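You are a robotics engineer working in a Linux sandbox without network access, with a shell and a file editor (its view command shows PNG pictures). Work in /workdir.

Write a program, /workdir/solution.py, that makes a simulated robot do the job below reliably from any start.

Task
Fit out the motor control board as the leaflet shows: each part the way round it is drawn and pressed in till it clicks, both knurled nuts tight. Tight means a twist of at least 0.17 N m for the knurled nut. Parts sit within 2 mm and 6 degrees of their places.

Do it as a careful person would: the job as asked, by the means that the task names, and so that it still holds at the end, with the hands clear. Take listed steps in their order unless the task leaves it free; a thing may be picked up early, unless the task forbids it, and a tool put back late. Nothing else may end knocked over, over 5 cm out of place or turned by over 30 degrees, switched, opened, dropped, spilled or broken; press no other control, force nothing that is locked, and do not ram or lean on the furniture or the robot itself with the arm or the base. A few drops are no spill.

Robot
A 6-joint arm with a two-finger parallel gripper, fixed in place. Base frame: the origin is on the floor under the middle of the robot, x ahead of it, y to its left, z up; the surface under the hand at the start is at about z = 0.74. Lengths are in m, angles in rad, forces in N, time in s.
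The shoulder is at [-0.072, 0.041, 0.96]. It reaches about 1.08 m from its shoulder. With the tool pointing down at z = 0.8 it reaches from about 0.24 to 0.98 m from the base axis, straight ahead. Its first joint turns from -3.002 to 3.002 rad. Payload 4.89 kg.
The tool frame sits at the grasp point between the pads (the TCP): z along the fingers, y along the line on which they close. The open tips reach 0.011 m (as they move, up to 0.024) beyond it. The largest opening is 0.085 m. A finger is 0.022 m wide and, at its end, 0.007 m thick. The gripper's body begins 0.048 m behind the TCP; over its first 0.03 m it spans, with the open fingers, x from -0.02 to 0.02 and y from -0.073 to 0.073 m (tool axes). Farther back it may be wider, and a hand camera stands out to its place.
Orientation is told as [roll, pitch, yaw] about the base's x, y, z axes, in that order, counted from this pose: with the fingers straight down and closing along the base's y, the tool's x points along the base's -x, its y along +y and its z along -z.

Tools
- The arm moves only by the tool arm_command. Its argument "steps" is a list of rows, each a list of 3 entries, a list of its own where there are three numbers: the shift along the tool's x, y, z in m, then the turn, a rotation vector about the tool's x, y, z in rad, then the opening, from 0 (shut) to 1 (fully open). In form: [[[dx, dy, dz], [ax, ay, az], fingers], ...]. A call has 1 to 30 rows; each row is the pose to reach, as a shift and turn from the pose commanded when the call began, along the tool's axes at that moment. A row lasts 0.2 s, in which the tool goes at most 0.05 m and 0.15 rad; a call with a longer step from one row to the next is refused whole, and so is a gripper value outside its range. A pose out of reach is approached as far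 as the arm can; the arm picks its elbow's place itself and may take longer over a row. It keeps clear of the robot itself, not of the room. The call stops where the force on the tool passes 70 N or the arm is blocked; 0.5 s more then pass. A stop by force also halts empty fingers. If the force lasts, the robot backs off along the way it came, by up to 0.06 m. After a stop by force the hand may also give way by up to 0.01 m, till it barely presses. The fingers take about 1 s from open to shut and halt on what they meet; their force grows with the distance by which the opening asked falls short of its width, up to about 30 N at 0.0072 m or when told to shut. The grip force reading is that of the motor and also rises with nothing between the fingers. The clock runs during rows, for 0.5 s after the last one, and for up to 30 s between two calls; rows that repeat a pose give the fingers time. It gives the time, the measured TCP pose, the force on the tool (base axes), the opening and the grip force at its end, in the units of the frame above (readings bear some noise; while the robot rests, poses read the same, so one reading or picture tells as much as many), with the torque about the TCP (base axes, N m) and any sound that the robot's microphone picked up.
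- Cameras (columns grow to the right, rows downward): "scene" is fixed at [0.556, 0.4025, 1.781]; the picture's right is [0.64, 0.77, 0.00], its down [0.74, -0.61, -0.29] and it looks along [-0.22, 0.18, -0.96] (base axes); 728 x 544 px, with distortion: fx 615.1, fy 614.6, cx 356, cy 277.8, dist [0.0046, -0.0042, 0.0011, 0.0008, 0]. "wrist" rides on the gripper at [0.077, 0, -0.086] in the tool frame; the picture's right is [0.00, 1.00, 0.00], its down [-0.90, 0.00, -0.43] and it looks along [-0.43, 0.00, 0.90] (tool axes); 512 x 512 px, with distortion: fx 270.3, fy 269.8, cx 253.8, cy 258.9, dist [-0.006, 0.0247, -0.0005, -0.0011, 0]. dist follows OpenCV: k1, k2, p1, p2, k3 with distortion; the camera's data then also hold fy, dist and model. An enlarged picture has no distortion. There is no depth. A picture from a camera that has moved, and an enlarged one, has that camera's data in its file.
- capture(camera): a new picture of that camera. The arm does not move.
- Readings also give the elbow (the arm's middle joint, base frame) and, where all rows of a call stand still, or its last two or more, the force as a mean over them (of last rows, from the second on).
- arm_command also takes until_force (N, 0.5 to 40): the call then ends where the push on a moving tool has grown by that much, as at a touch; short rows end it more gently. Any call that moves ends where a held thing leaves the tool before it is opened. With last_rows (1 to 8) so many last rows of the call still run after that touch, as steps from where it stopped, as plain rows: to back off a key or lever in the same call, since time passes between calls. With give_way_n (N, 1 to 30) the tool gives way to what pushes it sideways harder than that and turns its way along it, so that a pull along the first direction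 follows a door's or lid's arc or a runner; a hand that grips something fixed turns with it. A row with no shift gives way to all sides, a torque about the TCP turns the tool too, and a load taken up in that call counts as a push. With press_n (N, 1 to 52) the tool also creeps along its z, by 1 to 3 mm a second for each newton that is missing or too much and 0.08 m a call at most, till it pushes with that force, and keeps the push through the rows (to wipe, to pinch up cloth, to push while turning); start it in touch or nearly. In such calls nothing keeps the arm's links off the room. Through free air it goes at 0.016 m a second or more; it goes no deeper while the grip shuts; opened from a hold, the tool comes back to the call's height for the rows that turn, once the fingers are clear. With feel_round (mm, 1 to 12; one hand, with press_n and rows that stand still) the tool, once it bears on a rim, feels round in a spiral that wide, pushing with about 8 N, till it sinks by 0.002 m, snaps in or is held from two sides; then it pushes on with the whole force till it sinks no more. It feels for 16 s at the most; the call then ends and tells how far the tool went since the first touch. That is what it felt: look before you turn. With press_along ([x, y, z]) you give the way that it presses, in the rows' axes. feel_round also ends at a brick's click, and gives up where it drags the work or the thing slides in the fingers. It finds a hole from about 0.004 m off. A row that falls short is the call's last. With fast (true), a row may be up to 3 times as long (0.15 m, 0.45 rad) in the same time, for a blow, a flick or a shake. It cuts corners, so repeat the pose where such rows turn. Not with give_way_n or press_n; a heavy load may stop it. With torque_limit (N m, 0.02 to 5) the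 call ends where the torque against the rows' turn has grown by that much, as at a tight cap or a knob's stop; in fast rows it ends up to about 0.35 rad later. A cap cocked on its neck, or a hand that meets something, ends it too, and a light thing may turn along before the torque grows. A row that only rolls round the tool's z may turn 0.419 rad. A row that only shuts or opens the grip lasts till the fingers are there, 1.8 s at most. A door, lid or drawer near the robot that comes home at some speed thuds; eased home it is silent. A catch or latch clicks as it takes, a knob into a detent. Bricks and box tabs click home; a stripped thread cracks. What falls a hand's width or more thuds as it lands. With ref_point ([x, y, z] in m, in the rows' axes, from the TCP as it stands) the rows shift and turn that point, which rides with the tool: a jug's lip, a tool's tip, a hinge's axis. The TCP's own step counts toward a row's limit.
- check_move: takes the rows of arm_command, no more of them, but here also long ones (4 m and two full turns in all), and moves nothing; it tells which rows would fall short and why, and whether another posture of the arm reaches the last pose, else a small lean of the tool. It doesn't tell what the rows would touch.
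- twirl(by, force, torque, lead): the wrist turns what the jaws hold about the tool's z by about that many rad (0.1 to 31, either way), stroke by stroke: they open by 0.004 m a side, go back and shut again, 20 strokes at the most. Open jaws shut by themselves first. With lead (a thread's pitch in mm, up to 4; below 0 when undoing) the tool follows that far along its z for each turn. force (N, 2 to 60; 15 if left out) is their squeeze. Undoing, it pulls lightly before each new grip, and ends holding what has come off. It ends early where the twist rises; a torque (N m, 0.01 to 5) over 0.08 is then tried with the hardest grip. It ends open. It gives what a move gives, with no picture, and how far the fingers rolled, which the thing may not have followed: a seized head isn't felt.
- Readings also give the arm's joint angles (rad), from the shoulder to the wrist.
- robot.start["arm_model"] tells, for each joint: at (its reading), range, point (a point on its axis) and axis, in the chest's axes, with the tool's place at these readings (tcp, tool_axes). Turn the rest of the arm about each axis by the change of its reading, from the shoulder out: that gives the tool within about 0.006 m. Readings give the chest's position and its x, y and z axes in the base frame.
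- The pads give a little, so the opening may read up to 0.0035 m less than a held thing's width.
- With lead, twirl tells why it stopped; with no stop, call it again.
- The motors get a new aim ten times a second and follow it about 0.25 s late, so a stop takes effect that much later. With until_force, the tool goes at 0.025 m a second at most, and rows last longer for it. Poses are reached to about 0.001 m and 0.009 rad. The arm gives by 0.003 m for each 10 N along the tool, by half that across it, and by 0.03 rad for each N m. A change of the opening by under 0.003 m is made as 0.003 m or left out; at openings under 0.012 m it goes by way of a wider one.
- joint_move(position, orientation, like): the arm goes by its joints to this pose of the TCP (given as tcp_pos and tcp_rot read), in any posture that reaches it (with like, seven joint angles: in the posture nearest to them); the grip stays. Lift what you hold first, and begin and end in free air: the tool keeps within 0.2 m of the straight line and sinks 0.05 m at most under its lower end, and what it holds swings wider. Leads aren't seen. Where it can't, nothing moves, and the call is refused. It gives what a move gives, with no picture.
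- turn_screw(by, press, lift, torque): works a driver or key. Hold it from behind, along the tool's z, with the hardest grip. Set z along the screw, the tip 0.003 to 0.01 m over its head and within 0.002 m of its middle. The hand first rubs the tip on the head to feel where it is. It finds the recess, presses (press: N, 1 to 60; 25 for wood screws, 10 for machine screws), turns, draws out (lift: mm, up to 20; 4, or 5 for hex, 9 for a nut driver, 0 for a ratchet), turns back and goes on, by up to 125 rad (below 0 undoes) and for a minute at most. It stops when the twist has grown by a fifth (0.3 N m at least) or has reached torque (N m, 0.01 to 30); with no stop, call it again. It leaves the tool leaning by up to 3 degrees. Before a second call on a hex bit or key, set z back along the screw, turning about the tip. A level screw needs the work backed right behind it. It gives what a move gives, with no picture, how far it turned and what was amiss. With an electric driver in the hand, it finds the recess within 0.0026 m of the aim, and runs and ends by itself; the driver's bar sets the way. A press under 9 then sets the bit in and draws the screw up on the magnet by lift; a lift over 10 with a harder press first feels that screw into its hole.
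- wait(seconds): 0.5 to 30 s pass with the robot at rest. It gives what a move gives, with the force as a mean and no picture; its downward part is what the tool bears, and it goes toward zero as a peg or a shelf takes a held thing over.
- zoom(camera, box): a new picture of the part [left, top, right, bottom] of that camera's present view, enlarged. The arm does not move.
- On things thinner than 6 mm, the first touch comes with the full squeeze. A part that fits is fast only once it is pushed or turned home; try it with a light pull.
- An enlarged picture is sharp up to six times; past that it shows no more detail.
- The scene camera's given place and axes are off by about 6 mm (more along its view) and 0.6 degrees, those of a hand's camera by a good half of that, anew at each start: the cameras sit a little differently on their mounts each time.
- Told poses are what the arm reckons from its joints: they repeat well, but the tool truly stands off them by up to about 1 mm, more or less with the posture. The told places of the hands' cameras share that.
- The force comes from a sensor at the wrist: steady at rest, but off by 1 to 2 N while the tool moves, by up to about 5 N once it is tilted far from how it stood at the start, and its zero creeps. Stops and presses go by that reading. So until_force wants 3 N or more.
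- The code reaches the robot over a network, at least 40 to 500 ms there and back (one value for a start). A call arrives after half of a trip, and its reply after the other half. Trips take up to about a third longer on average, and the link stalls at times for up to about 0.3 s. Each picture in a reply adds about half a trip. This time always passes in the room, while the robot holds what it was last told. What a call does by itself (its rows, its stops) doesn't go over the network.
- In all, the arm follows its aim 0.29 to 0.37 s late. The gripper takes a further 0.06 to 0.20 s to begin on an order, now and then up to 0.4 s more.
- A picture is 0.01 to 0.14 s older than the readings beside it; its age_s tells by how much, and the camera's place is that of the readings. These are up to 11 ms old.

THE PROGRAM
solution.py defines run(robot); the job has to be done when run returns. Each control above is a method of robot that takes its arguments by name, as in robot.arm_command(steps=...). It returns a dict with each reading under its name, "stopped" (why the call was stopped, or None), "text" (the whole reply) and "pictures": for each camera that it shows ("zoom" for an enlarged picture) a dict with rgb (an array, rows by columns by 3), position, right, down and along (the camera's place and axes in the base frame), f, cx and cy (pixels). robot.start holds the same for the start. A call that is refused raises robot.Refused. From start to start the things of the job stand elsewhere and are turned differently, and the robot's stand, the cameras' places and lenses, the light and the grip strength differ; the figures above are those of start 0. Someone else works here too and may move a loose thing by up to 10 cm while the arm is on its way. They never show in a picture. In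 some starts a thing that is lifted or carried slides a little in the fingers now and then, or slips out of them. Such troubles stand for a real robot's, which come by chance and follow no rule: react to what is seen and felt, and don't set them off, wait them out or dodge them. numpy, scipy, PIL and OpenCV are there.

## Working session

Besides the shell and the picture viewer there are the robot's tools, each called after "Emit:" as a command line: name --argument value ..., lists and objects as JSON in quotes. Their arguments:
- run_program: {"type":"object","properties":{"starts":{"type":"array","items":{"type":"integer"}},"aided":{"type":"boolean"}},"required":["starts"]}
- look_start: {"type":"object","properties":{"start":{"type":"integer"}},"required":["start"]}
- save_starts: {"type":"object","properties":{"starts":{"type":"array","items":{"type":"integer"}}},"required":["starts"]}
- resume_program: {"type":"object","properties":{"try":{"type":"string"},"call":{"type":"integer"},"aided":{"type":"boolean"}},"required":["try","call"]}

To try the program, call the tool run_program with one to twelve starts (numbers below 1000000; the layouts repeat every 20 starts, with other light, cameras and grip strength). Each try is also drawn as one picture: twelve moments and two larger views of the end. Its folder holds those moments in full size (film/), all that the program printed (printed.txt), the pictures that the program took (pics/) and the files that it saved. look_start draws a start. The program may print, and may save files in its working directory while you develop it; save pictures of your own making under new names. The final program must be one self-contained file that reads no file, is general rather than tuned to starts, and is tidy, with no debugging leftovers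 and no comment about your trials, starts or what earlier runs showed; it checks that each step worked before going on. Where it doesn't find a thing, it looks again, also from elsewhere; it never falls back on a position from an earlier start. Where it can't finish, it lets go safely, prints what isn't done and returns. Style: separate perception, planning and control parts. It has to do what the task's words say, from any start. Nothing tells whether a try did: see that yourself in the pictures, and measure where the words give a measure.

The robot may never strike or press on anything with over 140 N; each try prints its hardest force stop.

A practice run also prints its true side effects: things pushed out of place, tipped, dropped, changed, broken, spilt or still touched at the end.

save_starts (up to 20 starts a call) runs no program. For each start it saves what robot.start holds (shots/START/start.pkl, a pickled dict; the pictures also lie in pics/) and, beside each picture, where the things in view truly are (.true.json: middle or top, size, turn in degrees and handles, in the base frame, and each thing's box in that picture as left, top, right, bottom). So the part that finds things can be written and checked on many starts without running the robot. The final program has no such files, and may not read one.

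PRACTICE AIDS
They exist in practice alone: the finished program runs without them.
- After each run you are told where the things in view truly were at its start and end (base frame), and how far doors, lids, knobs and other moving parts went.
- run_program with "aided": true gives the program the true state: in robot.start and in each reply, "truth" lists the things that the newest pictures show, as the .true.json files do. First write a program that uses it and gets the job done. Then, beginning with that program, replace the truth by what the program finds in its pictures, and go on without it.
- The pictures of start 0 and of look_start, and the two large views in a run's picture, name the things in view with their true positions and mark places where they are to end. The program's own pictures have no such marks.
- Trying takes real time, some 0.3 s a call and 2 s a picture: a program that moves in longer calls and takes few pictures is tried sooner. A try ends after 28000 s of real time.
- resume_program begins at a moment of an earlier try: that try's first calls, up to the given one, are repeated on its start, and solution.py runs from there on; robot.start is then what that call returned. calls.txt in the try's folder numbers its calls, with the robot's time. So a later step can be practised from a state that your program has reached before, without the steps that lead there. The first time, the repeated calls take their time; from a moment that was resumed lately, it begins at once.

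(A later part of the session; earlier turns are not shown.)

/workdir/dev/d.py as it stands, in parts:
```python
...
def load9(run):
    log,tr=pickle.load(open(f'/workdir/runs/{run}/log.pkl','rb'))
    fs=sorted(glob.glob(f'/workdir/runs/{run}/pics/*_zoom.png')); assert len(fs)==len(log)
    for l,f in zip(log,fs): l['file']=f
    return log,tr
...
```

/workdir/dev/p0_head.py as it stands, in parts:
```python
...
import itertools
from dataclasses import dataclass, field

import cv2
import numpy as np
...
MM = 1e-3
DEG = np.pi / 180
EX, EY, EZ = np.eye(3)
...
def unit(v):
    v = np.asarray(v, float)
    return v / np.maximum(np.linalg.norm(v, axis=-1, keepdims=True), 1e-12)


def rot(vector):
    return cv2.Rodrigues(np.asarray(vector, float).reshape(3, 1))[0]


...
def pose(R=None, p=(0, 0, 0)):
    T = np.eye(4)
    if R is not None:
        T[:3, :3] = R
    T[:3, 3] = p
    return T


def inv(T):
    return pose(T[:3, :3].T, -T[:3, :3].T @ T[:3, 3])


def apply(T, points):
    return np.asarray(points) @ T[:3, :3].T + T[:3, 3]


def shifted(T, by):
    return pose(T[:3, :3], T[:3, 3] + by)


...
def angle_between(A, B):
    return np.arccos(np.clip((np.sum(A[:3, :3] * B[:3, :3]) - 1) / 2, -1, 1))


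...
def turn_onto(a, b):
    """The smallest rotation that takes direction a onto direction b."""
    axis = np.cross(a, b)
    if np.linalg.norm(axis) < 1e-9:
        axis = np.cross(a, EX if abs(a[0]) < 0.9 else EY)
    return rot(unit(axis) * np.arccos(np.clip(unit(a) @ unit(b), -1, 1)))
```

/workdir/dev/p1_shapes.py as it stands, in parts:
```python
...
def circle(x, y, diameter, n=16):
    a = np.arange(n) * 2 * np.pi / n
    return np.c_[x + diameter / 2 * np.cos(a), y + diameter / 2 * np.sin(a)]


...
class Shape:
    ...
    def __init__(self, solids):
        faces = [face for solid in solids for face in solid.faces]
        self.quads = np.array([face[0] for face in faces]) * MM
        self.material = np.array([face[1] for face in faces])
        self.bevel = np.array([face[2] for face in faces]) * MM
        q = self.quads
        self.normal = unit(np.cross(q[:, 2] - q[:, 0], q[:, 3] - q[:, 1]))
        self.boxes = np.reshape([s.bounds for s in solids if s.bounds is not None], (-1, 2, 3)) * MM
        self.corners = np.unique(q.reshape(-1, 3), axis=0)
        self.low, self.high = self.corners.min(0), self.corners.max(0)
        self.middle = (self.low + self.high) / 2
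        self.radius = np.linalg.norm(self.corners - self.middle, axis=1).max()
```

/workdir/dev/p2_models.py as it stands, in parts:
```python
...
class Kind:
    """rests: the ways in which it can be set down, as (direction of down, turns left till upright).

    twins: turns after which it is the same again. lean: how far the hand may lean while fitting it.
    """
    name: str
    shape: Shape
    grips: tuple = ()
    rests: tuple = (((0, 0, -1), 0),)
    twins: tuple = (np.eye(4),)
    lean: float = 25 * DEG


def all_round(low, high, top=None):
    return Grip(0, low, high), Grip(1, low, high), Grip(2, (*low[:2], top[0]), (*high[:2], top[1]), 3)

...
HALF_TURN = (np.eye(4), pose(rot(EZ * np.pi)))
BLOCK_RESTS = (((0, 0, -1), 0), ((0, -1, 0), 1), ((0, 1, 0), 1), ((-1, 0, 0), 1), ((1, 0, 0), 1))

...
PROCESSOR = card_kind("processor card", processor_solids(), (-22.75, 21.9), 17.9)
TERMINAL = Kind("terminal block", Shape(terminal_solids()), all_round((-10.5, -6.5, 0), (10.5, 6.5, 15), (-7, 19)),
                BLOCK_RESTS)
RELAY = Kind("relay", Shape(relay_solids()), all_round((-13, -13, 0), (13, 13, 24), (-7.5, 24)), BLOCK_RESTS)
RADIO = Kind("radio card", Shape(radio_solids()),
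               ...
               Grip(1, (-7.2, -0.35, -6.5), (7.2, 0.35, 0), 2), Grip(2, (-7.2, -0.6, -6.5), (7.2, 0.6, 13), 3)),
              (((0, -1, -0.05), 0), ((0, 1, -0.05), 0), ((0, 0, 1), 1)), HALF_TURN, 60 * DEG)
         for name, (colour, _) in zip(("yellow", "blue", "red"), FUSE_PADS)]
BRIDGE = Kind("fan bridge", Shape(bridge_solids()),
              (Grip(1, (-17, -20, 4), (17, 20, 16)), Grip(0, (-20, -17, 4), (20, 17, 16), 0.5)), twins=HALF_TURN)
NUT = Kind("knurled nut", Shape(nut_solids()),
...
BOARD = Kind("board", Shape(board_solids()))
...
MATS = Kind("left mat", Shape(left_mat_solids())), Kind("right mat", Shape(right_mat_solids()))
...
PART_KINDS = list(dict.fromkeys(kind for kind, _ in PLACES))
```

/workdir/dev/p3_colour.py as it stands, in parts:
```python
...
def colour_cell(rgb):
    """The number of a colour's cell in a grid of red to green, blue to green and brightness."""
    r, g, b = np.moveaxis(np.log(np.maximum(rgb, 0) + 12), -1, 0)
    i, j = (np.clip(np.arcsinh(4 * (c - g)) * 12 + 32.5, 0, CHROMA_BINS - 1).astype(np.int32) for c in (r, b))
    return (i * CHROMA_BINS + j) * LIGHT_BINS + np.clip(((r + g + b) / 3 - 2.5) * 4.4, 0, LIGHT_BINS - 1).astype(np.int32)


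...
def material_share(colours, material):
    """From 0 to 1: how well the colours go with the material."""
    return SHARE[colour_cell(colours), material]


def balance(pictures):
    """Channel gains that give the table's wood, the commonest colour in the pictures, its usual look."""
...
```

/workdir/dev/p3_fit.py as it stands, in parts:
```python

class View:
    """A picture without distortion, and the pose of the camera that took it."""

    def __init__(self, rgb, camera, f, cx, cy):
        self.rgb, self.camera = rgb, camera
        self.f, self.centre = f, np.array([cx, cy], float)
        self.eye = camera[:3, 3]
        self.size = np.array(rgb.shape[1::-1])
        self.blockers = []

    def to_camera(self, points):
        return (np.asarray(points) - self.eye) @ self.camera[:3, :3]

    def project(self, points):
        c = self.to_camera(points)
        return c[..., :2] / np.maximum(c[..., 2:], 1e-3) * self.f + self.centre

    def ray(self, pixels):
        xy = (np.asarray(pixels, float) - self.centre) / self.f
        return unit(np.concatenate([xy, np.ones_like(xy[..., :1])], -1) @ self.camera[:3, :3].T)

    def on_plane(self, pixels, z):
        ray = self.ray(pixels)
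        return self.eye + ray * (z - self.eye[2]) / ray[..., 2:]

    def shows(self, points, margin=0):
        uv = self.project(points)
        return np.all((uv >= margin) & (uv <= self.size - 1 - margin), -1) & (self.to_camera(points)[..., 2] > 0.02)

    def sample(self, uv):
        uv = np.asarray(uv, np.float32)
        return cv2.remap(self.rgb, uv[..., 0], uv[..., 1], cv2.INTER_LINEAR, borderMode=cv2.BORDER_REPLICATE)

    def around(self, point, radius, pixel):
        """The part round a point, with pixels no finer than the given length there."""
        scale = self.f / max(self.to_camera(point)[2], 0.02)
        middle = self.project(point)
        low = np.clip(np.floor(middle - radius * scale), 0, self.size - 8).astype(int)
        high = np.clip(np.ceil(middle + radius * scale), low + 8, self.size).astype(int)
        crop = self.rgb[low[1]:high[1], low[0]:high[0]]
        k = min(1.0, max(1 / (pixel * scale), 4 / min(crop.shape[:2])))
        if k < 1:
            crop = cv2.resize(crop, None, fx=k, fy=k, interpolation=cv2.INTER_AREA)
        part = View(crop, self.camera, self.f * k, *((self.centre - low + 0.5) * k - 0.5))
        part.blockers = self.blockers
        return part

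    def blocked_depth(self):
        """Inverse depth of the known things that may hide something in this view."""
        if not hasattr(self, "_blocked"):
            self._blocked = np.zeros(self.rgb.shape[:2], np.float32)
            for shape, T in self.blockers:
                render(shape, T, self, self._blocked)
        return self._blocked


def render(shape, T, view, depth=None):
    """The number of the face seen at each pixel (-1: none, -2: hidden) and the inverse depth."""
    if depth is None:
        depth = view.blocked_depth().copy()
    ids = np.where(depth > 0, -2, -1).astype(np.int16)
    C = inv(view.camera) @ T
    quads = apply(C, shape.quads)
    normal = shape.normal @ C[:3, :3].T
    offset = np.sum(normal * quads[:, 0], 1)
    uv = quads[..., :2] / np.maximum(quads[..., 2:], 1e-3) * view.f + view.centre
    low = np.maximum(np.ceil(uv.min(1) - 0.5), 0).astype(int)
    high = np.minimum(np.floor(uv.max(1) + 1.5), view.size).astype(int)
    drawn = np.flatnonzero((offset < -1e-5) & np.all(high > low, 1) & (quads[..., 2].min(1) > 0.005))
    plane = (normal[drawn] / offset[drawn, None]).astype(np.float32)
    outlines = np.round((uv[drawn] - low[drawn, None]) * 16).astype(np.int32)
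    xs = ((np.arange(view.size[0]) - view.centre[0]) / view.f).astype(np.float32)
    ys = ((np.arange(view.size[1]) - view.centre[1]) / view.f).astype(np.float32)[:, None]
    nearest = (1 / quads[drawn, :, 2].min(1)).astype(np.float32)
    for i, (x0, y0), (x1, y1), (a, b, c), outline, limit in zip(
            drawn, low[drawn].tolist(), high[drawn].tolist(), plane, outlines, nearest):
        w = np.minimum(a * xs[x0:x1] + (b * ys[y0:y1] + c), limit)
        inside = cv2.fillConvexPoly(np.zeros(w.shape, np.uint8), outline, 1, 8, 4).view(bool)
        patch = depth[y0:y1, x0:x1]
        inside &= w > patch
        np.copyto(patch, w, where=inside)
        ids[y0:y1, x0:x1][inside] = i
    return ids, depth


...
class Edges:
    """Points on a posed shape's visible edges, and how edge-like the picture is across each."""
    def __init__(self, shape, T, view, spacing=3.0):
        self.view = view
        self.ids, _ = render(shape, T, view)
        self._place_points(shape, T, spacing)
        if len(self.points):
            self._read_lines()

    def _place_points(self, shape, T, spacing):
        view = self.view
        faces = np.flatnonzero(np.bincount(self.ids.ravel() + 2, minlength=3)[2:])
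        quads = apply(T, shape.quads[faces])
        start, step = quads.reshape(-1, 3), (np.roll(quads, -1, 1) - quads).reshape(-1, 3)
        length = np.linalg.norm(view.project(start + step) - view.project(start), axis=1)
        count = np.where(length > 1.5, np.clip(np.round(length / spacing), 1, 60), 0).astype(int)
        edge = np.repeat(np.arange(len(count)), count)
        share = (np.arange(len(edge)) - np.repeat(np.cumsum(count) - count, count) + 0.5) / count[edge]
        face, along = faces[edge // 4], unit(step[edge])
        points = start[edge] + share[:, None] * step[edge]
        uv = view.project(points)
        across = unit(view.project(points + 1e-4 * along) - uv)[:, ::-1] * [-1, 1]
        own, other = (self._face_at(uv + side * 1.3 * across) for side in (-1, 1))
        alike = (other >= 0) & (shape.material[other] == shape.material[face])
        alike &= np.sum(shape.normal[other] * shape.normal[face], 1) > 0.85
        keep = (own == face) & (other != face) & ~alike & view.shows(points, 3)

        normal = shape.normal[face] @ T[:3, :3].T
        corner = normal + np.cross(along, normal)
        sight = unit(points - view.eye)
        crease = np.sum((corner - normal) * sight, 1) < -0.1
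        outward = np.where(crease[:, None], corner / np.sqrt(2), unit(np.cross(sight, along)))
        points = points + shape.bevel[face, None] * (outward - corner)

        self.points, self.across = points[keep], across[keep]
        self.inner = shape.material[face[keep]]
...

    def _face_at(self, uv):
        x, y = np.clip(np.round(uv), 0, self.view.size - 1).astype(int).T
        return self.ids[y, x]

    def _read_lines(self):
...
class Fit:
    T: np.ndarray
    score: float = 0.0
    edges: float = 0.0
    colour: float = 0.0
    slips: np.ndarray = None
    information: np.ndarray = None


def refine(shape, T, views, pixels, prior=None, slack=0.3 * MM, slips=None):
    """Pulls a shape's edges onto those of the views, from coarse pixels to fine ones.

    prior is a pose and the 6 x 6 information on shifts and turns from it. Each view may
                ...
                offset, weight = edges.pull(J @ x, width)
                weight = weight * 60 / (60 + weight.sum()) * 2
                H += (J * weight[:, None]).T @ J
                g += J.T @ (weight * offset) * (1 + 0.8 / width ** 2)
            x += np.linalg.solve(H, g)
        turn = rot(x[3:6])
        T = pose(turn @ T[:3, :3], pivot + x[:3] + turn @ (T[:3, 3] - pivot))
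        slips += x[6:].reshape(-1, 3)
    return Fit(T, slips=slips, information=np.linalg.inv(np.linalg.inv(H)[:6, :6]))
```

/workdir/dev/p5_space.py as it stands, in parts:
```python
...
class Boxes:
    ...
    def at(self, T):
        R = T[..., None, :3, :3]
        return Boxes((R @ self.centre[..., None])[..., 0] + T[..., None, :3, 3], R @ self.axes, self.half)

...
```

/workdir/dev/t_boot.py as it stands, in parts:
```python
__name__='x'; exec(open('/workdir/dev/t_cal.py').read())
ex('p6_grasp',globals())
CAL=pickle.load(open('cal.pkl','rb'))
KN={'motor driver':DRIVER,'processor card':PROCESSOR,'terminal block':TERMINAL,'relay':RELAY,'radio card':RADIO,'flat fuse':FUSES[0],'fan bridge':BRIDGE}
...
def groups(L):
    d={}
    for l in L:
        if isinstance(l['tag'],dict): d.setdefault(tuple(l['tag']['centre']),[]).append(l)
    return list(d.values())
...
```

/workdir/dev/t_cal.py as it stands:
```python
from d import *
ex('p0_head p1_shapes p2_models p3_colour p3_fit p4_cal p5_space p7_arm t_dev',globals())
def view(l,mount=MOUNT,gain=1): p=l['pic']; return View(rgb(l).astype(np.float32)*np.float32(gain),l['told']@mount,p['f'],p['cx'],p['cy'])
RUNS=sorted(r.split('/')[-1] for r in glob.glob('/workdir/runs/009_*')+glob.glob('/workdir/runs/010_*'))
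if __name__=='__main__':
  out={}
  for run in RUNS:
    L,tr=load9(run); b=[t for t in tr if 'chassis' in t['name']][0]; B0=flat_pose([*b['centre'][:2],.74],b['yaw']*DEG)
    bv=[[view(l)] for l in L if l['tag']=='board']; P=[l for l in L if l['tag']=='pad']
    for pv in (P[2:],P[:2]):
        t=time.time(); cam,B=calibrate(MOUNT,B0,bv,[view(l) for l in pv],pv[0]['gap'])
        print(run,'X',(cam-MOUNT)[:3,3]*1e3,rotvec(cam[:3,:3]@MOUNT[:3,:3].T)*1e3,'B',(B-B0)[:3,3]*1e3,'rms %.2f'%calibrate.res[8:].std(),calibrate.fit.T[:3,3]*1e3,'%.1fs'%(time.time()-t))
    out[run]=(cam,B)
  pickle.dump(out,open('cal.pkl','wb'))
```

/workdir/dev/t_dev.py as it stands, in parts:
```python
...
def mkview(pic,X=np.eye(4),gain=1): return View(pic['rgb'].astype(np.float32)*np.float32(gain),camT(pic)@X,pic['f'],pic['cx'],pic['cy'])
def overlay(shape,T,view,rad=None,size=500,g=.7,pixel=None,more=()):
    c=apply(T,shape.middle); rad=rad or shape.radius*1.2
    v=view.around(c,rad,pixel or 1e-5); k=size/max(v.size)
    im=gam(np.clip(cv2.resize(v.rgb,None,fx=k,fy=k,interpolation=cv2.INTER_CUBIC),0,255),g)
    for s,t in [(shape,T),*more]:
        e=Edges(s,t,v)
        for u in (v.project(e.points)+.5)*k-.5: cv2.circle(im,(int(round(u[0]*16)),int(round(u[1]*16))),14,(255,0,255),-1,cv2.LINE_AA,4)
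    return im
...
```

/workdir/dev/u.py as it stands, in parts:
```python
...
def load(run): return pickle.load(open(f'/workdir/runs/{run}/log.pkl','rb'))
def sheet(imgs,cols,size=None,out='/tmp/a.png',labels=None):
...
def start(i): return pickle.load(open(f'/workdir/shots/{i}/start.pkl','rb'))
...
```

View /tmp/a.png

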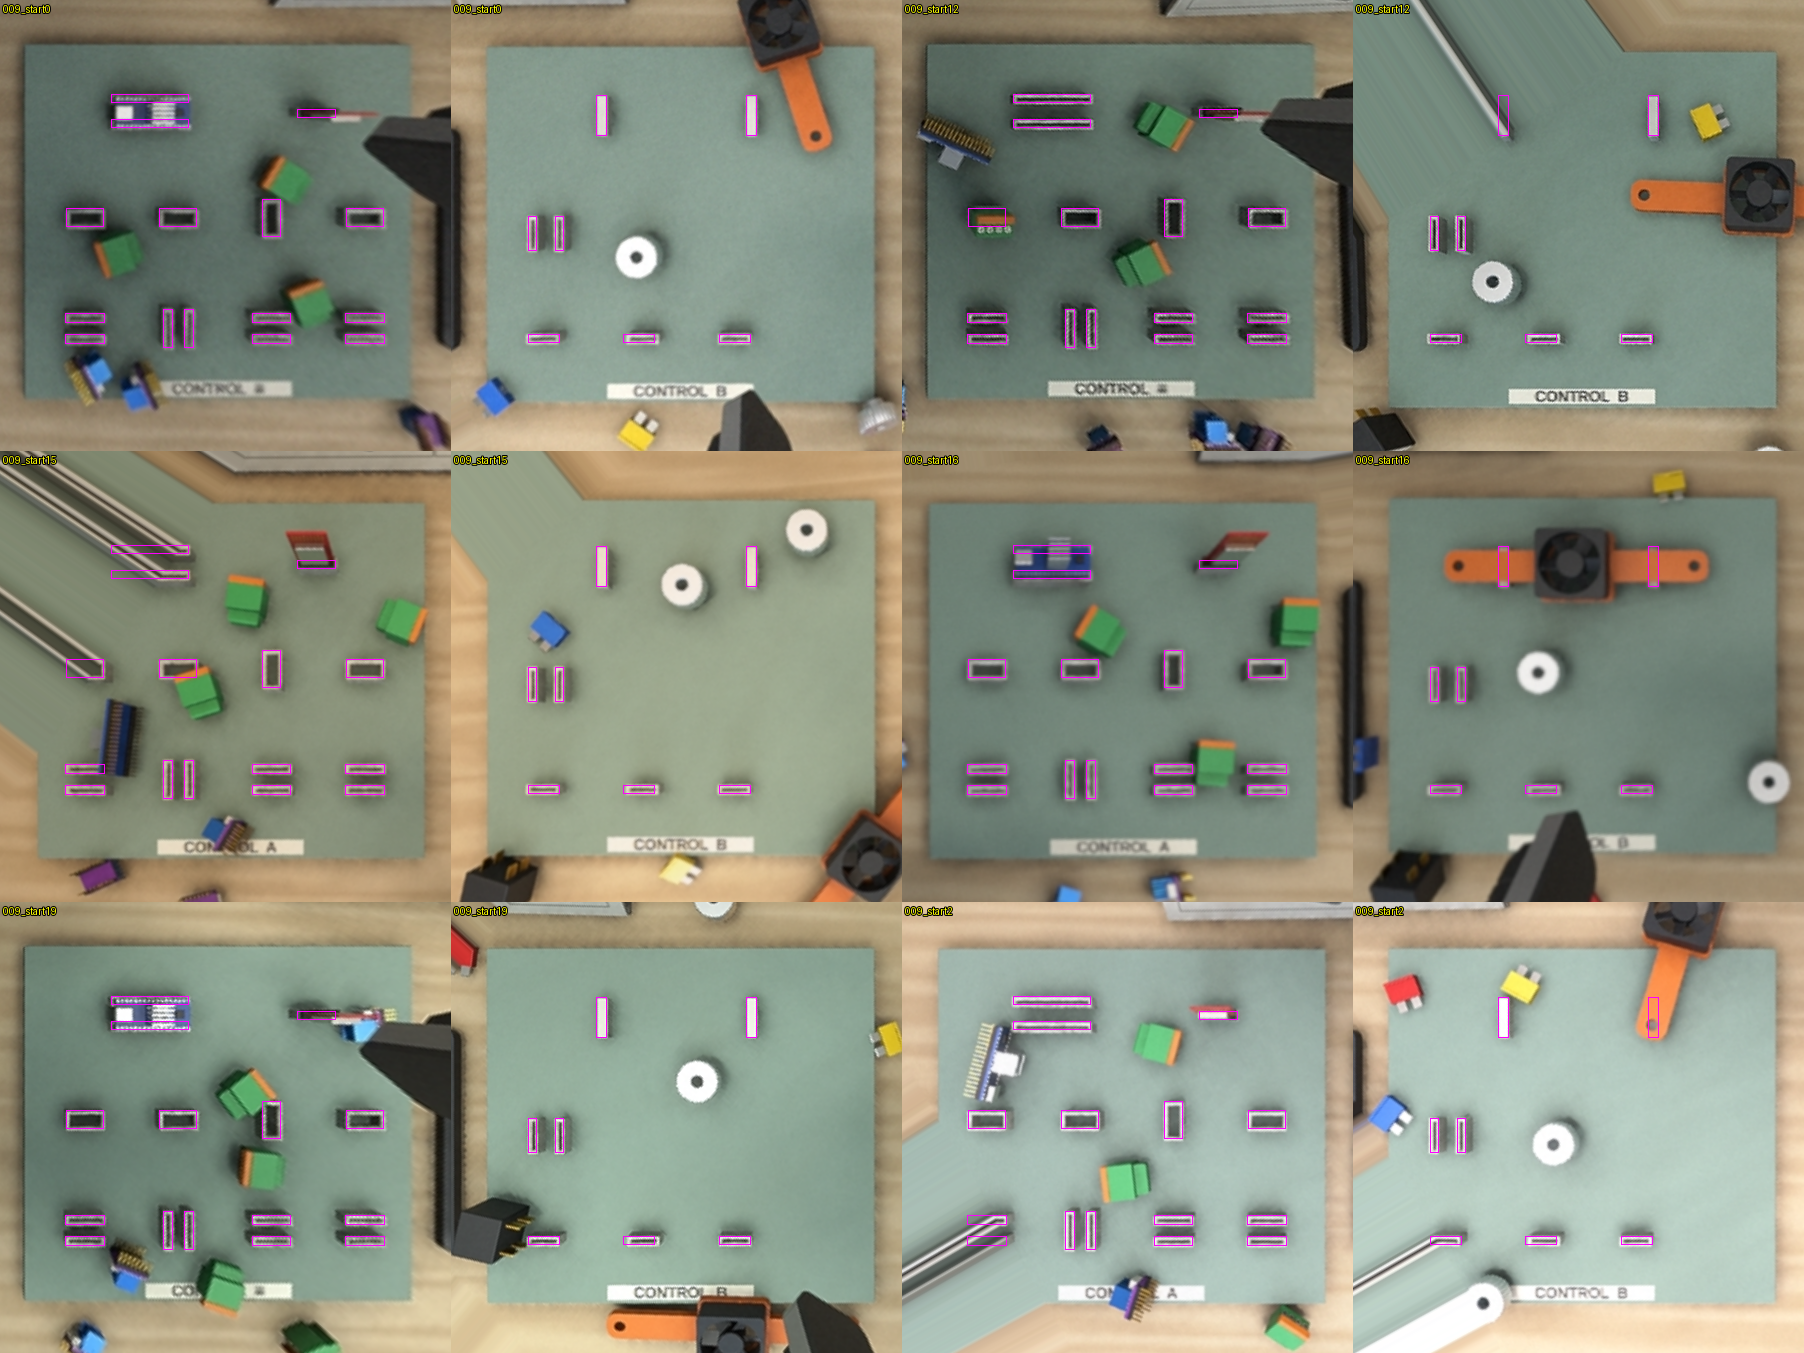

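```bash
cd /workdir/dev; python3 - <<'E'
s=open('p0_head.py').read()
s=s.replace("from dataclasses import dataclass, field\n","from dataclasses import dataclass, field\nfrom functools import cache, cached_property\n")
open('p0_head.py','w').write(s)
s=open('p3_fit.py').read()
a=s.index('class View:'); b=s.index('    def to_camera')
s=s[:a]+'''class View:
    """A picture without distortion and the pose of the camera that took it.

    hand and known list (shape, pose) of the robot's hand and of the things that are expected in it.
    """

    def __init__(self, rgb, camera, f, cx, cy, hand=(), known=()):
        self.rgb, self.camera = rgb, camera
        self.f, self.centre = f, np.array([cx, cy], float)
        self.eye = camera[:3, 3]
        self.size = np.array(rgb.shape[1::-1])
        self.hand, self.known = list(hand), list(known)
        self._crops = {}

    def amid(self, known):
        return View(self.rgb, self.camera, self.f, *self.centre, self.hand, known)

'''+s[b:]
a=s.index('    def sample'); b=s.index('def render')
s=s[:a]+'''    def sample(self, uv):
        uv = np.asarray(uv, np.float32)
        return cv2.remap(self.rgb, uv[..., 0], uv[..., 1], cv2.INTER_LINEAR, borderMode=cv2.BORDER_REPLICATE)

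    def around(self, point, radius, pixel):
        """The part round a point, with pixels no finer than the given length there."""
        for (centre, size, fineness), crop in self._crops.items():
            if fineness == pixel and np.linalg.norm(point - centre) + radius <= size:
                return crop
        radius += 3 * MM
        scale = self.f / max(self.to_camera(point)[2], 0.02)
        middle = self.project(point)
        reach = radius * scale * np.sqrt(1 + np.minimum(((middle - self.centre) / self.f) ** 2, 2))
        low = np.clip(np.floor(middle - reach), 0, self.size - 8).astype(int)
        high = np.clip(np.ceil(middle + reach), low + 8, self.size).astype(int)
        rgb = self.rgb[low[1]:high[1], low[0]:high[0]]
        k = min(1.0, max(1 / (pixel * scale), 4 / min(rgb.shape[:2])))
        if k < 1:
            rgb = cv2.resize(rgb, None, fx=k, fy=k, interpolation=cv2.INTER_AREA)
        crop = View(rgb, self.camera, self.f * k, *((self.centre - low + 0.5) * k - 0.5), self.hand, self.known)
        self._crops[tuple(point), radius, pixel] = crop
        return crop

    @cached_property
    def backdrop(self):
        """The inverse depth and the material that are expected at each pixel; the hand counts as -1."""
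        depth = np.zeros(self.rgb.shape[:2], np.float32)
        material = np.full(depth.shape, WOOD)
        for n, (shape, T) in enumerate(self.known + self.hand):
            ids = render(shape, T, self, depth)
            material[ids >= 0] = shape.material[ids[ids >= 0]] if n < len(self.known) else -1
        return np.where(material < 0, depth, depth / (1 + 2 * MM * depth)), material

    @cached_property
    def cells(self):
        return colour_cell(self.rgb)

    @cached_property
    def background(self):
        """How likely each pixel's colour is if nothing but the backdrop is there."""
        depth, material = self.backdrop
        likely = 0.25 * ANY_COLOUR[self.cells]
        blur = np.clip(0.7 * MM * self.f * np.median(depth), 1.0, 4.0)
        for m in np.unique(material):
            near = cv2.GaussianBlur((material == m).astype(np.float32), (0, 0), blur)
            likely += 0.75 * np.minimum(3 * near, 1) * LIKELIHOOD[self.cells, m if m >= 0 else BLACK]
        return likely

    def evidence(self, material, where=...):
        """The log odds for a material against the backdrop, at all pixels or at some."""
        return np.log(0.1 + 0.9 * LIKELIHOOD[self.cells[where], material] / self.background[where]).clip(None, 3)


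'''+s[b:]
s=s.replace('''def render(shape, T, view, depth=None):
    """The number of the face seen at each pixel (-1: none, -2: hidden) and the inverse depth."""
    if depth is None:
        depth = view.blocked_depth().copy()
    ids = np.where(depth > 0, -2, -1).astype(np.int16)
''','''def render(shape, T, view, depth=None):
    """The number of the face seen at each pixel, or -1; the inverse depths are brought up to date."""
    if depth is None:
        depth = view.backdrop[0].copy()
    ids = np.full(depth.shape, -1, np.int16)
''').replace("    return ids, depth\n","    return ids\n")
s=s.replace("self.ids, _ = render(shape, T, view)\n","self.ids = render(shape, T, view)\n")
s=s.replace("self.ids.ravel() + 2, minlength=3)[2:])","self.ids.ravel() + 1)[1:])")
s=s.replace('''        keep = (own == face) & (other != face) & ~alike & view.shows(points, 3)
''','''        keep = (own == face) & (other != face) & ~alike & view.shows(points, 3)
        keep &= (other >= 0) | (self._at(view.backdrop[0], uv + 2.5 * across) * view.to_camera(points)[:, 2] < 1.002)
''')
s=s.replace("own, other = (self._face_at(uv + side * 1.3 * across) for side in (-1, 1))","own, other = (self._at(self.ids, uv + side * 1.3 * across) for side in (-1, 1))")
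s=s.replace('''    def _face_at(self, uv):
        x, y = np.clip(np.round(uv), 0, self.view.size - 1).astype(int).T
        return self.ids[y, x]
''','''    def _at(self, image, uv):
        x, y = np.clip(np.round(uv), 0, self.view.size - 1).astype(int).T
        return image[y, x]
''')
s=s.replace('''    score: float = 0.0
    edges: float = 0.0
    colour: float = 0.0
    slips: np.ndarray = None
    information: np.ndarray = None
''','''    slips: np.ndarray
    information: np.ndarray = None
    score: float = 0.0
    edges: float = 0.0
    colour: float = 0.0
    shown: float = 0.0
''').replace("Fit(T, slips=slips, information=np.linalg","Fit(T, slips, np.linalg")
s=s.rstrip()+'''


def appraise(shape, fit, views, pixel):
    """Fills in how well the views bear out a fit: by its edges, by its colours, and both as a score."""
    rows = []
    for view, slip in zip(views, fit.slips):
        middle = apply(fit.T, shape.middle)
        crop = view.around(middle, shape.radius + 9 * pixel, pixel)
        edges = Edges(shape, shifted(fit.T, slip), crop)
        drawn = edges.ids >= 0
        area = (crop.to_camera(middle)[2] / crop.f) ** 2 / shape.area
        odds = crop.evidence(shape.material[edges.ids[drawn]], drawn).sum()
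        rows.append((drawn.sum() * area, odds * area, edges.support() * drawn.sum() * area))
    shown, odds, support = np.mean(rows, 0)
    fit.shown, fit.colour, fit.edges = shown, odds / (shown + 1e-3), support / (shown + 1e-3)
    fit.score = odds + 2 * fit.edges
    return fit
'''
open('p3_fit.py','w').write(s)
s=open('p1_shapes.py').read()
s=s.replace('''axis=1).max()

''','''axis=1).max()
        self.area = np.mean((self.high - self.low) * np.roll(self.high - self.low, 1))
''')
open('p1_shapes.py','w').write(s)
E
tail -5 p1_shapes.py
cat > p4_search.py <<'E'


class Templates:
    """A shape drawn small from all sides, as one layer for each of its materials."""
    SIZE, SIDES, SPINS = 28, 260, 30

    def __init__(self, shape):
        self.shape, self.materials = shape, np.unique(shape.material)
        self.pixel = 2 * shape.radius / self.SIZE
        k = np.arange(self.SIDES) + 0.5
        z, around = 1 - 2 * k / self.SIDES, k * np.pi * (3 - np.sqrt(5))
        self.sights = np.c_[np.sqrt(1 - z * z) * np.cos(around), np.sqrt(1 - z * z) * np.sin(around), z]
        self.turns = np.array([turn_onto(sight, EZ) for sight in self.sights])
        self.spins = np.array([rot(EZ * a) for a in np.arange(self.SPINS) * 2 * np.pi / self.SPINS])
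        n, distance, layers = 4 * self.SIZE, 0.2, []
        view = View(np.zeros((n, n, 3)), np.eye(4), 4 * distance / self.pixel, n / 2 - 0.5, n / 2 - 0.5)
        for R in self.turns:
            ids = render(shape, pose(R, distance * EZ - R @ shape.middle), view)
            fine = (ids >= 0)[..., None] & (shape.material[ids][..., None] == self.materials)
            layers.append(fine.reshape(self.SIZE, 4, self.SIZE, 4, -1).mean((1, 3)).transpose(2, 0, 1).ravel())
        u, strength, self.basis = np.linalg.svd(np.array(layers, np.float32), full_matrices=False)
        self.basis, self.mix = self.basis[:90].T.copy(), (u * strength)[:, :90].T.copy()

    def match(self, view, point, reach):
        """For each spin and side the best score near the point and its shift; also the axes of the sight."""
        crop = view.around(point, 1.2 * self.shape.radius + reach, self.pixel / 3)
        hidden = crop.backdrop[0] * (crop.to_camera(point)[2] - self.shape.radius) > 1
        layers = [cv2.blur(crop.evidence(m) * ~hidden, (3, 3)) for m in self.materials]
        axes = turn_onto(view.camera[:3, 2], unit(point - view.eye)) @ view.camera[:3, :3]
        margin = int(np.ceil(reach / self.pixel))
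        grid, shifts = (np.stack([*np.meshgrid(g, g), np.zeros((len(g), len(g)))], -1) * self.pixel for g in (
            np.arange(self.SIZE + 2 * margin) - margin - self.SIZE / 2 + 0.5, np.arange(-margin, margin + 1)))
        near = np.linalg.norm(shifts, axis=2) <= reach + self.pixel / 2
        scores, offsets = [], []
        for R in axes @ self.spins:
            uv = crop.project(point + grid @ R.T).astype(np.float32)
            patch = np.stack([cv2.remap(layer, uv[..., 0], uv[..., 1], cv2.INTER_LINEAR) for layer in layers], -1)
            windows = np.lib.stride_tricks.sliding_window_view(patch, (self.SIZE, self.SIZE), (0, 1))[near]
            table = windows.reshape(len(windows), -1) @ self.basis @ self.mix
            scores.append(table.max(0))
            offsets.append(shifts[near][table.argmax(0)] @ R.T)
        return np.array(scores), np.array(offsets), axes

    def candidates(self, views, point, reach, count):
        """The poses near a point that go best with all the views."""
        matches = [self.match(view, point, reach) for view in views]
        turns = (matches[0][2] @ self.spins[:, None] @ self.turns).reshape(-1, 3, 3)
        total, normal, pull = 0, 0.02 * np.eye(3), 0
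        picked = []
        for scores, offsets, axes in matches:
            local = axes.T @ turns
            side = np.argmax(local[:, 2] @ self.sights.T, 1)
            rest = local @ self.turns[side].transpose(0, 2, 1)
            spin = np.round(np.arctan2(rest[:, 1, 0], rest[:, 0, 0]) * self.SPINS / 2 / np.pi).astype(int) % self.SPINS
            total, pull = total + scores[spin, side], pull + offsets[spin, side]
            normal = normal + np.eye(3) - np.outer(axes[:, 2], axes[:, 2])
            picked.append((offsets[spin, side], axes[:, :2]))
        shift = pull @ np.linalg.inv(normal)
        misfit = sum(np.linalg.norm((offset - shift) @ across, axis=1) for offset, across in picked) / len(views)
        total = total - np.abs(total) * 0.04 * np.maximum(misfit / self.pixel - 1, 0)
        poses = []
        for _ in range(count):
            k = total.argmax()
            poses.append(pose(turns[k], point + shift[k] - turns[k] @ self.shape.middle))
            total[np.sum(turns * turns[k], (1, 2)) > 1 + 2 * np.cos(32 * DEG)] = -np.inf
        return poses


@cache
def templates(kind):
    return Templates(kind.shape)


def grain(kind):
    """The size of the finest pixel at which a kind of part is looked at."""
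    return max(0.15 * MM, kind.shape.radius / 200)


def polish(kind, T, views, steps, prior=None, slips=None):
    pixels = np.array(steps) * grain(kind)
    return appraise(kind.shape, refine(kind.shape, T, views, pixels, prior, 0.5 * MM, slips), views, pixels[-1])


def best_distinct(kind, fits, count):
    kept = []
    for fit in sorted(fits, key=lambda fit: -fit.score):
        if not any(angle_between(fit.T @ twin, other.T) < 8 * DEG for other in kept for twin in kind.twins):
            kept.append(fit)
    return kept[:count]


def lookalikes(kind, T):
    """The poses that put the part's body in the same place another way round."""
    return [T @ pose(R, kind.core - R @ kind.core) for R in kind.disguises]


def search_pose(kind, views, point, reach):
    """The best fits of a kind of part near a point, the best first."""
    fits = [polish(kind, T, views, (5, 3.5, 2.5)) for T in templates(kind).candidates(views, point, reach, 12)]
    fits = [polish(kind, fit.T, views, (2.5, 2.5), slips=fit.slips) for fit in best_distinct(kind, fits, 4)]
    fits += [polish(kind, T, views, (3.5, 2.5)) for T in lookalikes(kind, best_distinct(kind, fits, 1)[0].T)]
    fits = [polish(kind, fit.T, views, (2, 1.4, 1), slips=fit.slips) for fit in best_distinct(kind, fits, 3)]
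    return best_distinct(kind, fits, 2)
E
python3 - <<'E'
s=open('/workdir/dev/p2_models.py').read()
s=s.replace('''    twins: turns after which it is the same again. lean: how far the hand may lean while fitting it.
    """''','''    twins: turns after which it is the same again. disguises: turns about its core after which it only
    looks much the same. lean: how far the hand may lean while fitting it.
    """''').replace('''    lean: float = 25 * DEG

''','''    lean: float = 25 * DEG
    core: tuple = (0, 0, 0)
    disguises: tuple = (rot(EZ * np.pi),)

''')
s=s.replace('''(-7, 19)),
                BLOCK_RESTS)''','''(-7, 19)),
                BLOCK_RESTS, core=EZ * 7.5 * MM, disguises=CUBE_TURNS[1:4])''')
s=s.replace('''(-7.5, 24)), BLOCK_RESTS)''','''(-7.5, 24)), BLOCK_RESTS,
             core=EZ * 11.9 * MM, disguises=CUBE_TURNS[1:])''')
s=s.replace('''BLOCK_RESTS = ''','''CUBE_TURNS = [A @ B @ C for A in (np.eye(3), rot(EZ * np.pi / 2)) for B in (np.roll(np.eye(3), k, 0) for k in range(3))
              for C in (np.eye(3), rot(EX * np.pi), rot(EY * np.pi), rot(EZ * np.pi))]
BLOCK_RESTS = ''')
s=s.replace("HALF_TURN, 60 * DEG)","HALF_TURN, 60 * DEG, disguises=())")
s=s.replace("0.5)), twins=HALF_TURN)","0.5)),\n              twins=HALF_TURN, disguises=())")
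open('/workdir/dev/p2_models.py','w').write(s)
s=open('/workdir/dev/t_cal.py').read()
s=s.replace("p4_cal p5_space","p4_cal p4_search p5_space")
open('/workdir/dev/t_cal.py','w').write(s)
E
cat > t_search.py <<'E'
import os,sys; os.chdir('/workdir/dev'); sys.path.insert(0,'/workdir/dev'); ARG=sys.argv[1:]; sys.argv=sys.argv[:1]
exec(open('t_boot.py').read())
data,poses=pickle.load(open('lab.pkl','rb')); rng=np.random.default_rng(0); KK={k.name:k for k in PART_KINDS}
for run in RUNS[int(ARG[0])::int(ARG[1])]:
    L,tr=load9(run); cam,B=CAL[run]; g=balance([rgb(l)[:300] for l in L if l['tag']=='wide'])
    known=[(BOARD.shape,B)]+[(k.shape,T) for k,T in zip(MATS,poses[run])]
    for G in groups(L):
        t=G[0]['tag']; ref=poses.get((run,tuple(t['centre']))); K=KK[ref[0]] if ref else KN[t['name']]
        V=[view(l,cam,g).amid(known) for l in G]; templates(K); t0=time.time()
        F=search_pose(K,V,np.array(t['centre'])+rng.uniform(-.003,.003,3),9*MM); f=F[0]
        e='no ref' if ref is None else '%.2fmm %.1fdeg'%(np.linalg.norm(apply(f.T,K.shape.middle)-apply(ref[1],K.shape.middle))*1e3,min(angle_between(f.T@w,ref[1]) for w in K.twins)/DEG)
        print(run[4:],K.name,t['tilt'],e,'score %.2f (2nd %.2f) col %.2f edge %.2f shown %.2f'%(f.score,F[-1].score,f.colour,f.edges,f.shown),'%.1fs'%(time.time()-t0),flush=True)
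E
OMP_NUM_THREADS=1 python3 t_search.py 0 10
```

```text
        self.corners = np.unique(q.reshape(-1, 3), axis=0)
        self.low, self.high = self.corners.min(0), self.corners.max(0)
        self.middle = (self.low + self.high) / 2
        self.radius = np.linalg.norm(self.corners - self.middle, axis=1).max()
        self.area = np.mean((self.high - self.low) * np.roll(self.high - self.low, 1))
start0 red fuse 87 0.10mm 0.2deg score 6.77 (2nd 4.48) col 2.71 edge 0.96 shown 1.79 0.4s
start0 yellow fuse 87 0.15mm 0.1deg score 7.08 (2nd 4.49) col 2.73 edge 0.95 shown 1.90 0.4s
start0 blue fuse 87 0.10mm 0.1deg score 7.06 (2nd 7.06) col 2.76 edge 0.96 shown 1.87 0.3s
start0 motor driver 180 0.19mm 0.0deg score 4.18 (2nd 3.80) col 2.15 edge 0.86 shown 1.15 0.7s
start0 relay 90 0.02mm 0.0deg score 5.27 (2nd 5.11) col 2.31 edge 0.95 shown 1.46 0.9s
start0 terminal block 90 0.03mm 0.0deg score 6.69 (2nd 5.24) col 2.86 edge 0.98 shown 1.65 0.5s
start0 motor driver 180 0.17mm 0.0deg score 4.45 (2nd 4.05) col 2.33 edge 0.89 shown 1.14 0.7s
start0 terminal block 90 0.02mm 0.0deg score 6.80 (2nd 5.51) col 2.80 edge 0.98 shown 1.73 0.5s
start0 radio card 0 0.03mm 0.1deg score 3.20 (2nd 1.92) col 1.30 edge 0.89 shown 1.09 0.7s
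start0 terminal block 90 0.05mm 0.1deg score 6.75 (2nd 5.55) col 2.77 edge 0.97 shown 1.73 0.6s
start0 motor driver 98 0.06mm 0.1deg score 5.13 (2nd 3.94) col 2.49 edge 0.92 shown 1.31 1.2s
start0 motor driver 98 0.06mm 0.1deg score 5.52 (2nd 4.23) col 2.66 edge 0.94 shown 1.36 1.1s
start0 terminal block 90 0.13mm 0.0deg score 7.03 (2nd 5.70) col 2.85 edge 0.98 shown 1.78 0.6s
start0 processor card 0 0.21mm 0.1deg score 3.23 (2nd 1.81) col 1.38 edge 0.75 shown 1.25 1.2s
start0 fan bridge 5 0.08mm 0.2deg score 5.23 (2nd 5.23) col 2.80 edge 0.93 shown 1.20 0.7s
```

```bash
cd /workdir/dev; (OMP_NUM_THREADS=1 python3 t_search.py 0 2 > /tmp/s0.txt &  OMP_NUM_THREADS=1 python3 t_search.py 1 2 > /tmp/s1.txt; wait); cat /tmp/s0.txt /tmp/s1.txt | python3 -c "
import sys,re
n=0
for l in sys.stdin:
    n+=1
    m=re.search(r'([\d.]+)mm ([\d.]+)deg score ([\d.]+) \(2nd ([\d.-]+)\) col ([\d.]+) edge ([\d.]+)',l)
    if not m: print(l,end=''); continue
    a=list(map(float,m.groups()))
    if a[0]>.3 or a[1]>1 or 0<a[2]-a[3]<.2 or a[4]<1.8 or a[5]<.8: print(l,end='')
print(n)"
```

```text
start0 relay 90 0.02mm 0.0deg score 5.27 (2nd 5.11) col 2.31 edge 0.95 shown 1.46 1.1s
start0 radio card 0 0.03mm 0.1deg score 3.20 (2nd 1.92) col 1.30 edge 0.89 shown 1.09 0.8s
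start0 processor card 0 0.21mm 0.1deg score 3.23 (2nd 1.81) col 1.38 edge 0.75 shown 1.25 1.2s
start15 relay 97 0.08mm 0.1deg score 5.36 (2nd 5.24) col 2.17 edge 0.94 shown 1.59 1.1s
start15 blue fuse 87 0.33mm 0.1deg score 6.79 (2nd 6.79) col 2.71 edge 0.96 shown 1.80 0.4s
start15 radio card 0 0.01mm 0.0deg score 2.67 (2nd 1.91) col 0.96 edge 0.87 shown 0.97 0.8s
start19 relay 90 0.09mm 0.1deg score 5.55 (2nd 5.36) col 2.24 edge 0.91 shown 1.67 1.1s
start19 red fuse 87 0.34mm 0.2deg score 6.99 (2nd 4.61) col 2.66 edge 0.97 shown 1.90 0.5s
start19 radio card 0 0.04mm 0.1deg score 3.43 (2nd 1.84) col 1.60 edge 0.88 shown 1.04 0.8s
start19 processor card 0 0.14mm 0.2deg score 2.98 (2nd 1.72) col 1.26 edge 0.72 shown 1.21 1.2s
start4 relay 90 no ref score 5.05 (2nd 4.93) col 2.04 edge 0.92 shown 1.57 1.1s
start4 radio card 0 0.07mm 0.1deg score 3.06 (2nd 2.07) col 1.32 edge 0.88 shown 0.97 0.9s
start4 processor card 0 0.22mm 0.2deg score 3.04 (2nd 1.65) col 1.27 edge 0.73 shown 1.24 1.3s
start7 processor card 104 0.73mm 0.2deg score 4.34 (2nd 4.04) col 2.29 edge 0.92 shown 1.09 1.5s
start7 radio card 0 0.04mm 0.0deg score 3.36 (2nd 2.08) col 1.62 edge 0.90 shown 0.96 0.9s
start12 blue fuse 87 0.33mm 0.2deg score 6.72 (2nd 4.52) col 2.68 edge 0.95 shown 1.80 0.3s
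start12 radio card 0 0.06mm 0.3deg score 3.28 (2nd 1.88) col 1.64 edge 0.86 shown 0.95 0.9s
start16 relay 114 0.13mm 0.1deg score 4.79 (2nd 4.74) col 1.96 edge 0.89 shown 1.53 1.2s
start16 blue fuse 180 5.63mm 179.0deg score 3.82 (2nd 3.48) col 2.05 edge 0.74 shown 1.15 0.6s
start16 radio card 0 0.06mm 0.3deg score 3.50 (2nd 2.04) col 1.78 edge 0.85 shown 1.01 0.9s
start16 processor card 0 0.10mm 0.1deg score 2.87 (2nd 1.58) col 1.22 edge 0.69 shown 1.23 1.0s
start2 red fuse 87 0.47mm 0.3deg score 6.56 (2nd 4.61) col 2.65 edge 0.97 shown 1.74 0.4s
start2 radio card 0 0.11mm 0.1deg score 3.17 (2nd 2.05) col 1.55 edge 0.85 shown 0.95 0.8s
start5 blue fuse 180 6.37mm 176.3deg score 3.92 (2nd 3.92) col 2.12 edge 0.62 shown 1.26 0.6s
start5 processor card 104 0.39mm 0.1deg score 4.61 (2nd 4.27) col 2.32 edge 0.94 shown 1.17 1.6s
start5 radio card 0 0.04mm 0.0deg score 2.78 (2nd 2.00) col 0.99 edge 0.87 shown 1.04 0.9s
start8 yellow fuse 87 no ref score 4.28 (2nd 2.90) col 1.61 edge 0.72 shown 1.76 0.5s
start8 relay 90 0.09mm 0.1deg score 5.46 (2nd 5.32) col 2.44 edge 0.91 shown 1.49 1.2s
start8 radio card 0 0.04mm 0.1deg score 3.40 (2nd 2.06) col 1.45 edge 0.90 shown 1.10 0.8s
150
```

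```bash
cd /workdir/dev; cat > /tmp/q.py <<'E'
import os,sys; os.chdir('/workdir/dev'); sys.path.insert(0,'/workdir/dev'); ARG=sys.argv[1:]; sys.argv=sys.argv[:1]
exec(open('t_boot.py').read())
data,poses=pickle.load(open('lab.pkl','rb')); rng=np.random.default_rng(0); KK={k.name:k for k in PART_KINDS}
ims=[];labs=[]
for run in ('009_start16','009_start5','009_start8'):
    L,tr=load9(run); cam,B=CAL[run]; g=balance([rgb(l)[:300] for l in L if l['tag']=='wide'])
    known=[(BOARD.shape,B)]+[(k.shape,T) for k,T in zip(MATS,poses[run])]
    for G in groups(L):
        t=G[0]['tag']; ref=poses.get((run,tuple(t['centre']))); K=KK[ref[0]] if ref else KN[t['name']]
        if 'fuse' not in K.name or (ref and t['tilt']!=180): continue
        V=[view(l,cam,g).amid(known) for l in G]
        F=search_pose(K,V,np.array(t['centre']),9*MM); f=F[0]; print(t,f.score,f.T)
        if ref: r=polish(K,ref[1],V,(2,1.4,1)); print('ref',r.score,r.colour,r.edges,r.shown,r.T)
        for v in V: ims.append(overlay(K.shape,f.T,v,size=400))
sheet(ims,3)
E
OMP_NUM_THREADS=1 python3 /tmp/q.py
```

```text
{'name': 'flat fuse', 'centre': [0.426, 0.699, 0.75], 'size': [0.019, 0.006, 0.02], 'yaw': -92.0, 'tilt': 180, 'foot_top_z': [0.74, 0.759]} 3.821483237208427 [[-0.02  1.   -0.    0.43]
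 [-1.   -0.02  0.01  0.7 ]
 [ 0.01  0.    1.    0.74]
 [ 0.    0.    0.    1.  ]]
ref 3.638881315492853 1.849119946926519 0.8032716289120005 1.0980839512855107 [[ 0.03  1.    0.    0.43]
 [ 1.   -0.03  0.01  0.7 ]
 [ 0.01  0.   -1.    0.75]
 [ 0.    0.    0.    1.  ]]
{'name': 'flat fuse', 'centre': [0.735, 0.199, 0.75], 'size': [0.019, 0.006, 0.02], 'yaw': -119.0, 'tilt': 180, 'foot_top_z': [0.74, 0.759]} 3.9175613477312035 [[-0.48 -0.87  0.    0.73]
 [-0.87  0.48 -0.    0.2 ]
 [-0.   -0.   -1.    0.75]
 [ 0.    0.    0.    1.  ]]
ref 3.916793061596856 1.8781956284039951 0.8442592427158869 1.1853910992373933 [[-0.49 -0.87  0.    0.73]
 [-0.87  0.49  0.    0.2 ]
 [-0.   -0.   -1.    0.75]
 [ 0.    0.    0.    1.  ]]
{'name': 'flat fuse', 'centre': [0.981, 0.261, 0.742], 'size': [0.019, 0.006, 0.02], 'yaw': 59.0, 'tilt': 87, 'foot_top_z': [0.739, 0.746]} 4.265735016639477 [[-0.52  0.05  0.85  0.98]
 [-0.85 -0.02 -0.52  0.26]
 [-0.01 -1.    0.05  0.74]
 [ 0.    0.    0.    1.  ]]
```

View /tmp/a.png

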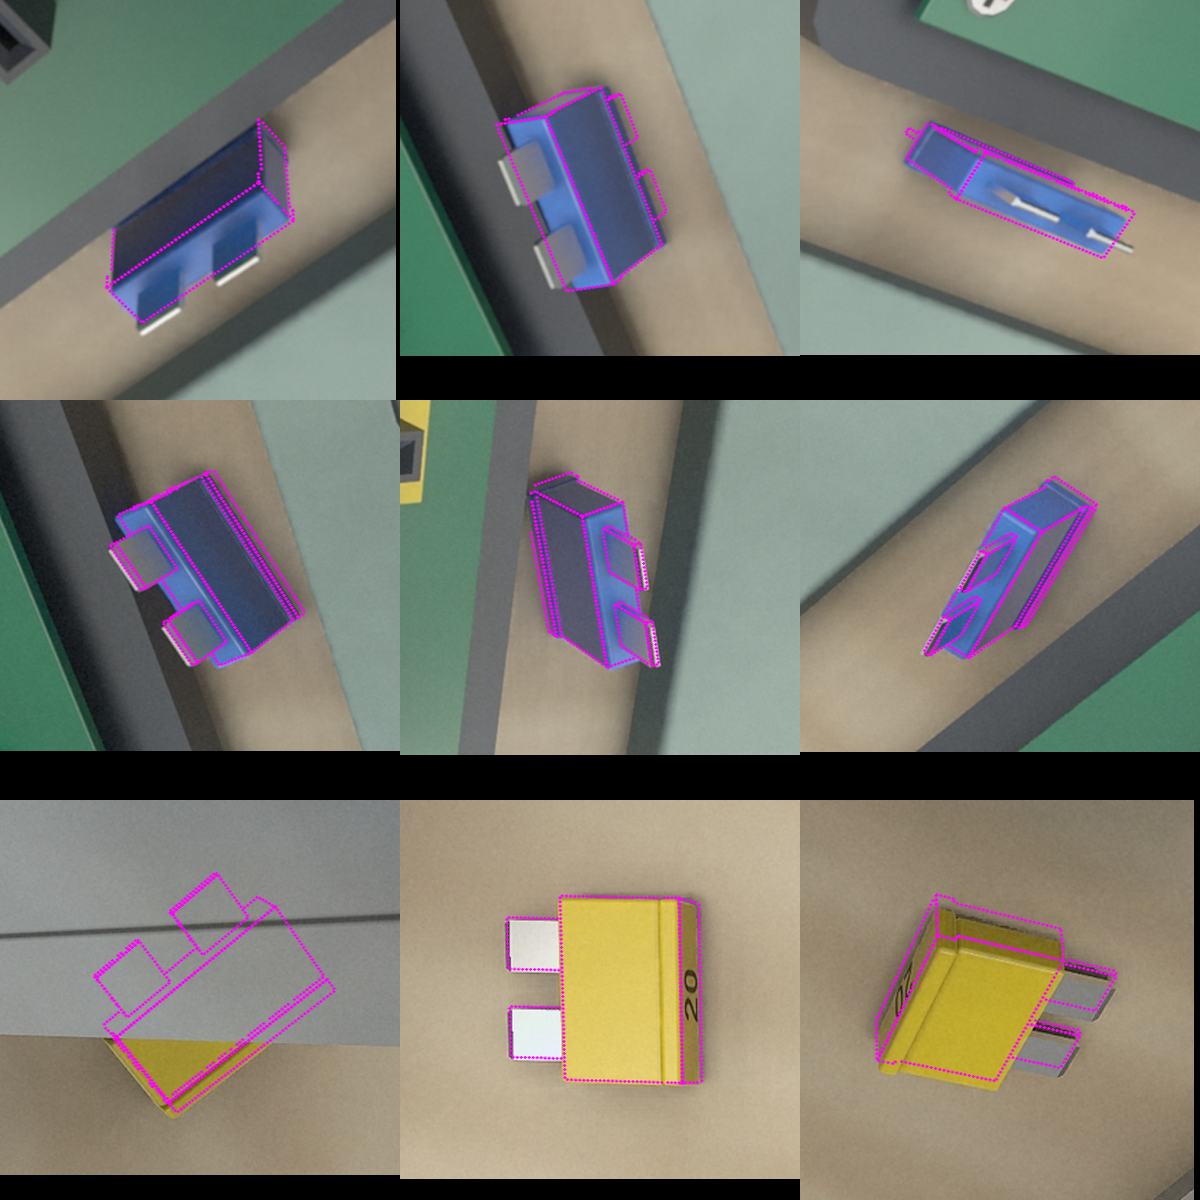

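```bash
cd /workdir/dev; cat > /tmp/q.py <<'E'
import os,sys; os.chdir('/workdir/dev'); sys.path.insert(0,'/workdir/dev')
exec(open('t_boot.py').read())
ims=[]
for i in range(20):
    p=start(i)['pictures']['scene']; g=balance([p['rgb']]); v=mkview(p,gain=g)
    x=np.arange(-.6,1.3,.005); y=np.arange(1.3,-.6,-.005); P=np.stack([*np.meshgrid(x,y),np.full((len(y),len(x)),.748)],-1)
    c=v.sample(v.project(P)); ok=v.shows(P); im=np.clip(c,0,255).astype(np.uint8)*ok[...,None]
    s=material_share(cv2.blur(c,(2,2)),MAT)*ok; m=ndimage.binary_opening(cv2.blur(s,(5,5))>.7,np.ones((9,9)))
    im[m^ndimage.binary_erosion(m,iterations=2)]=(255,0,255)
    cv2.circle(im,(120,260),210,(255,255,0),1)
    ims.append(im[20:340,40:380])
sheet(ims,5,labels=range(20))
E
OMP_NUM_THREADS=1 python3 /tmp/q.py
```

```text
(no output)
```

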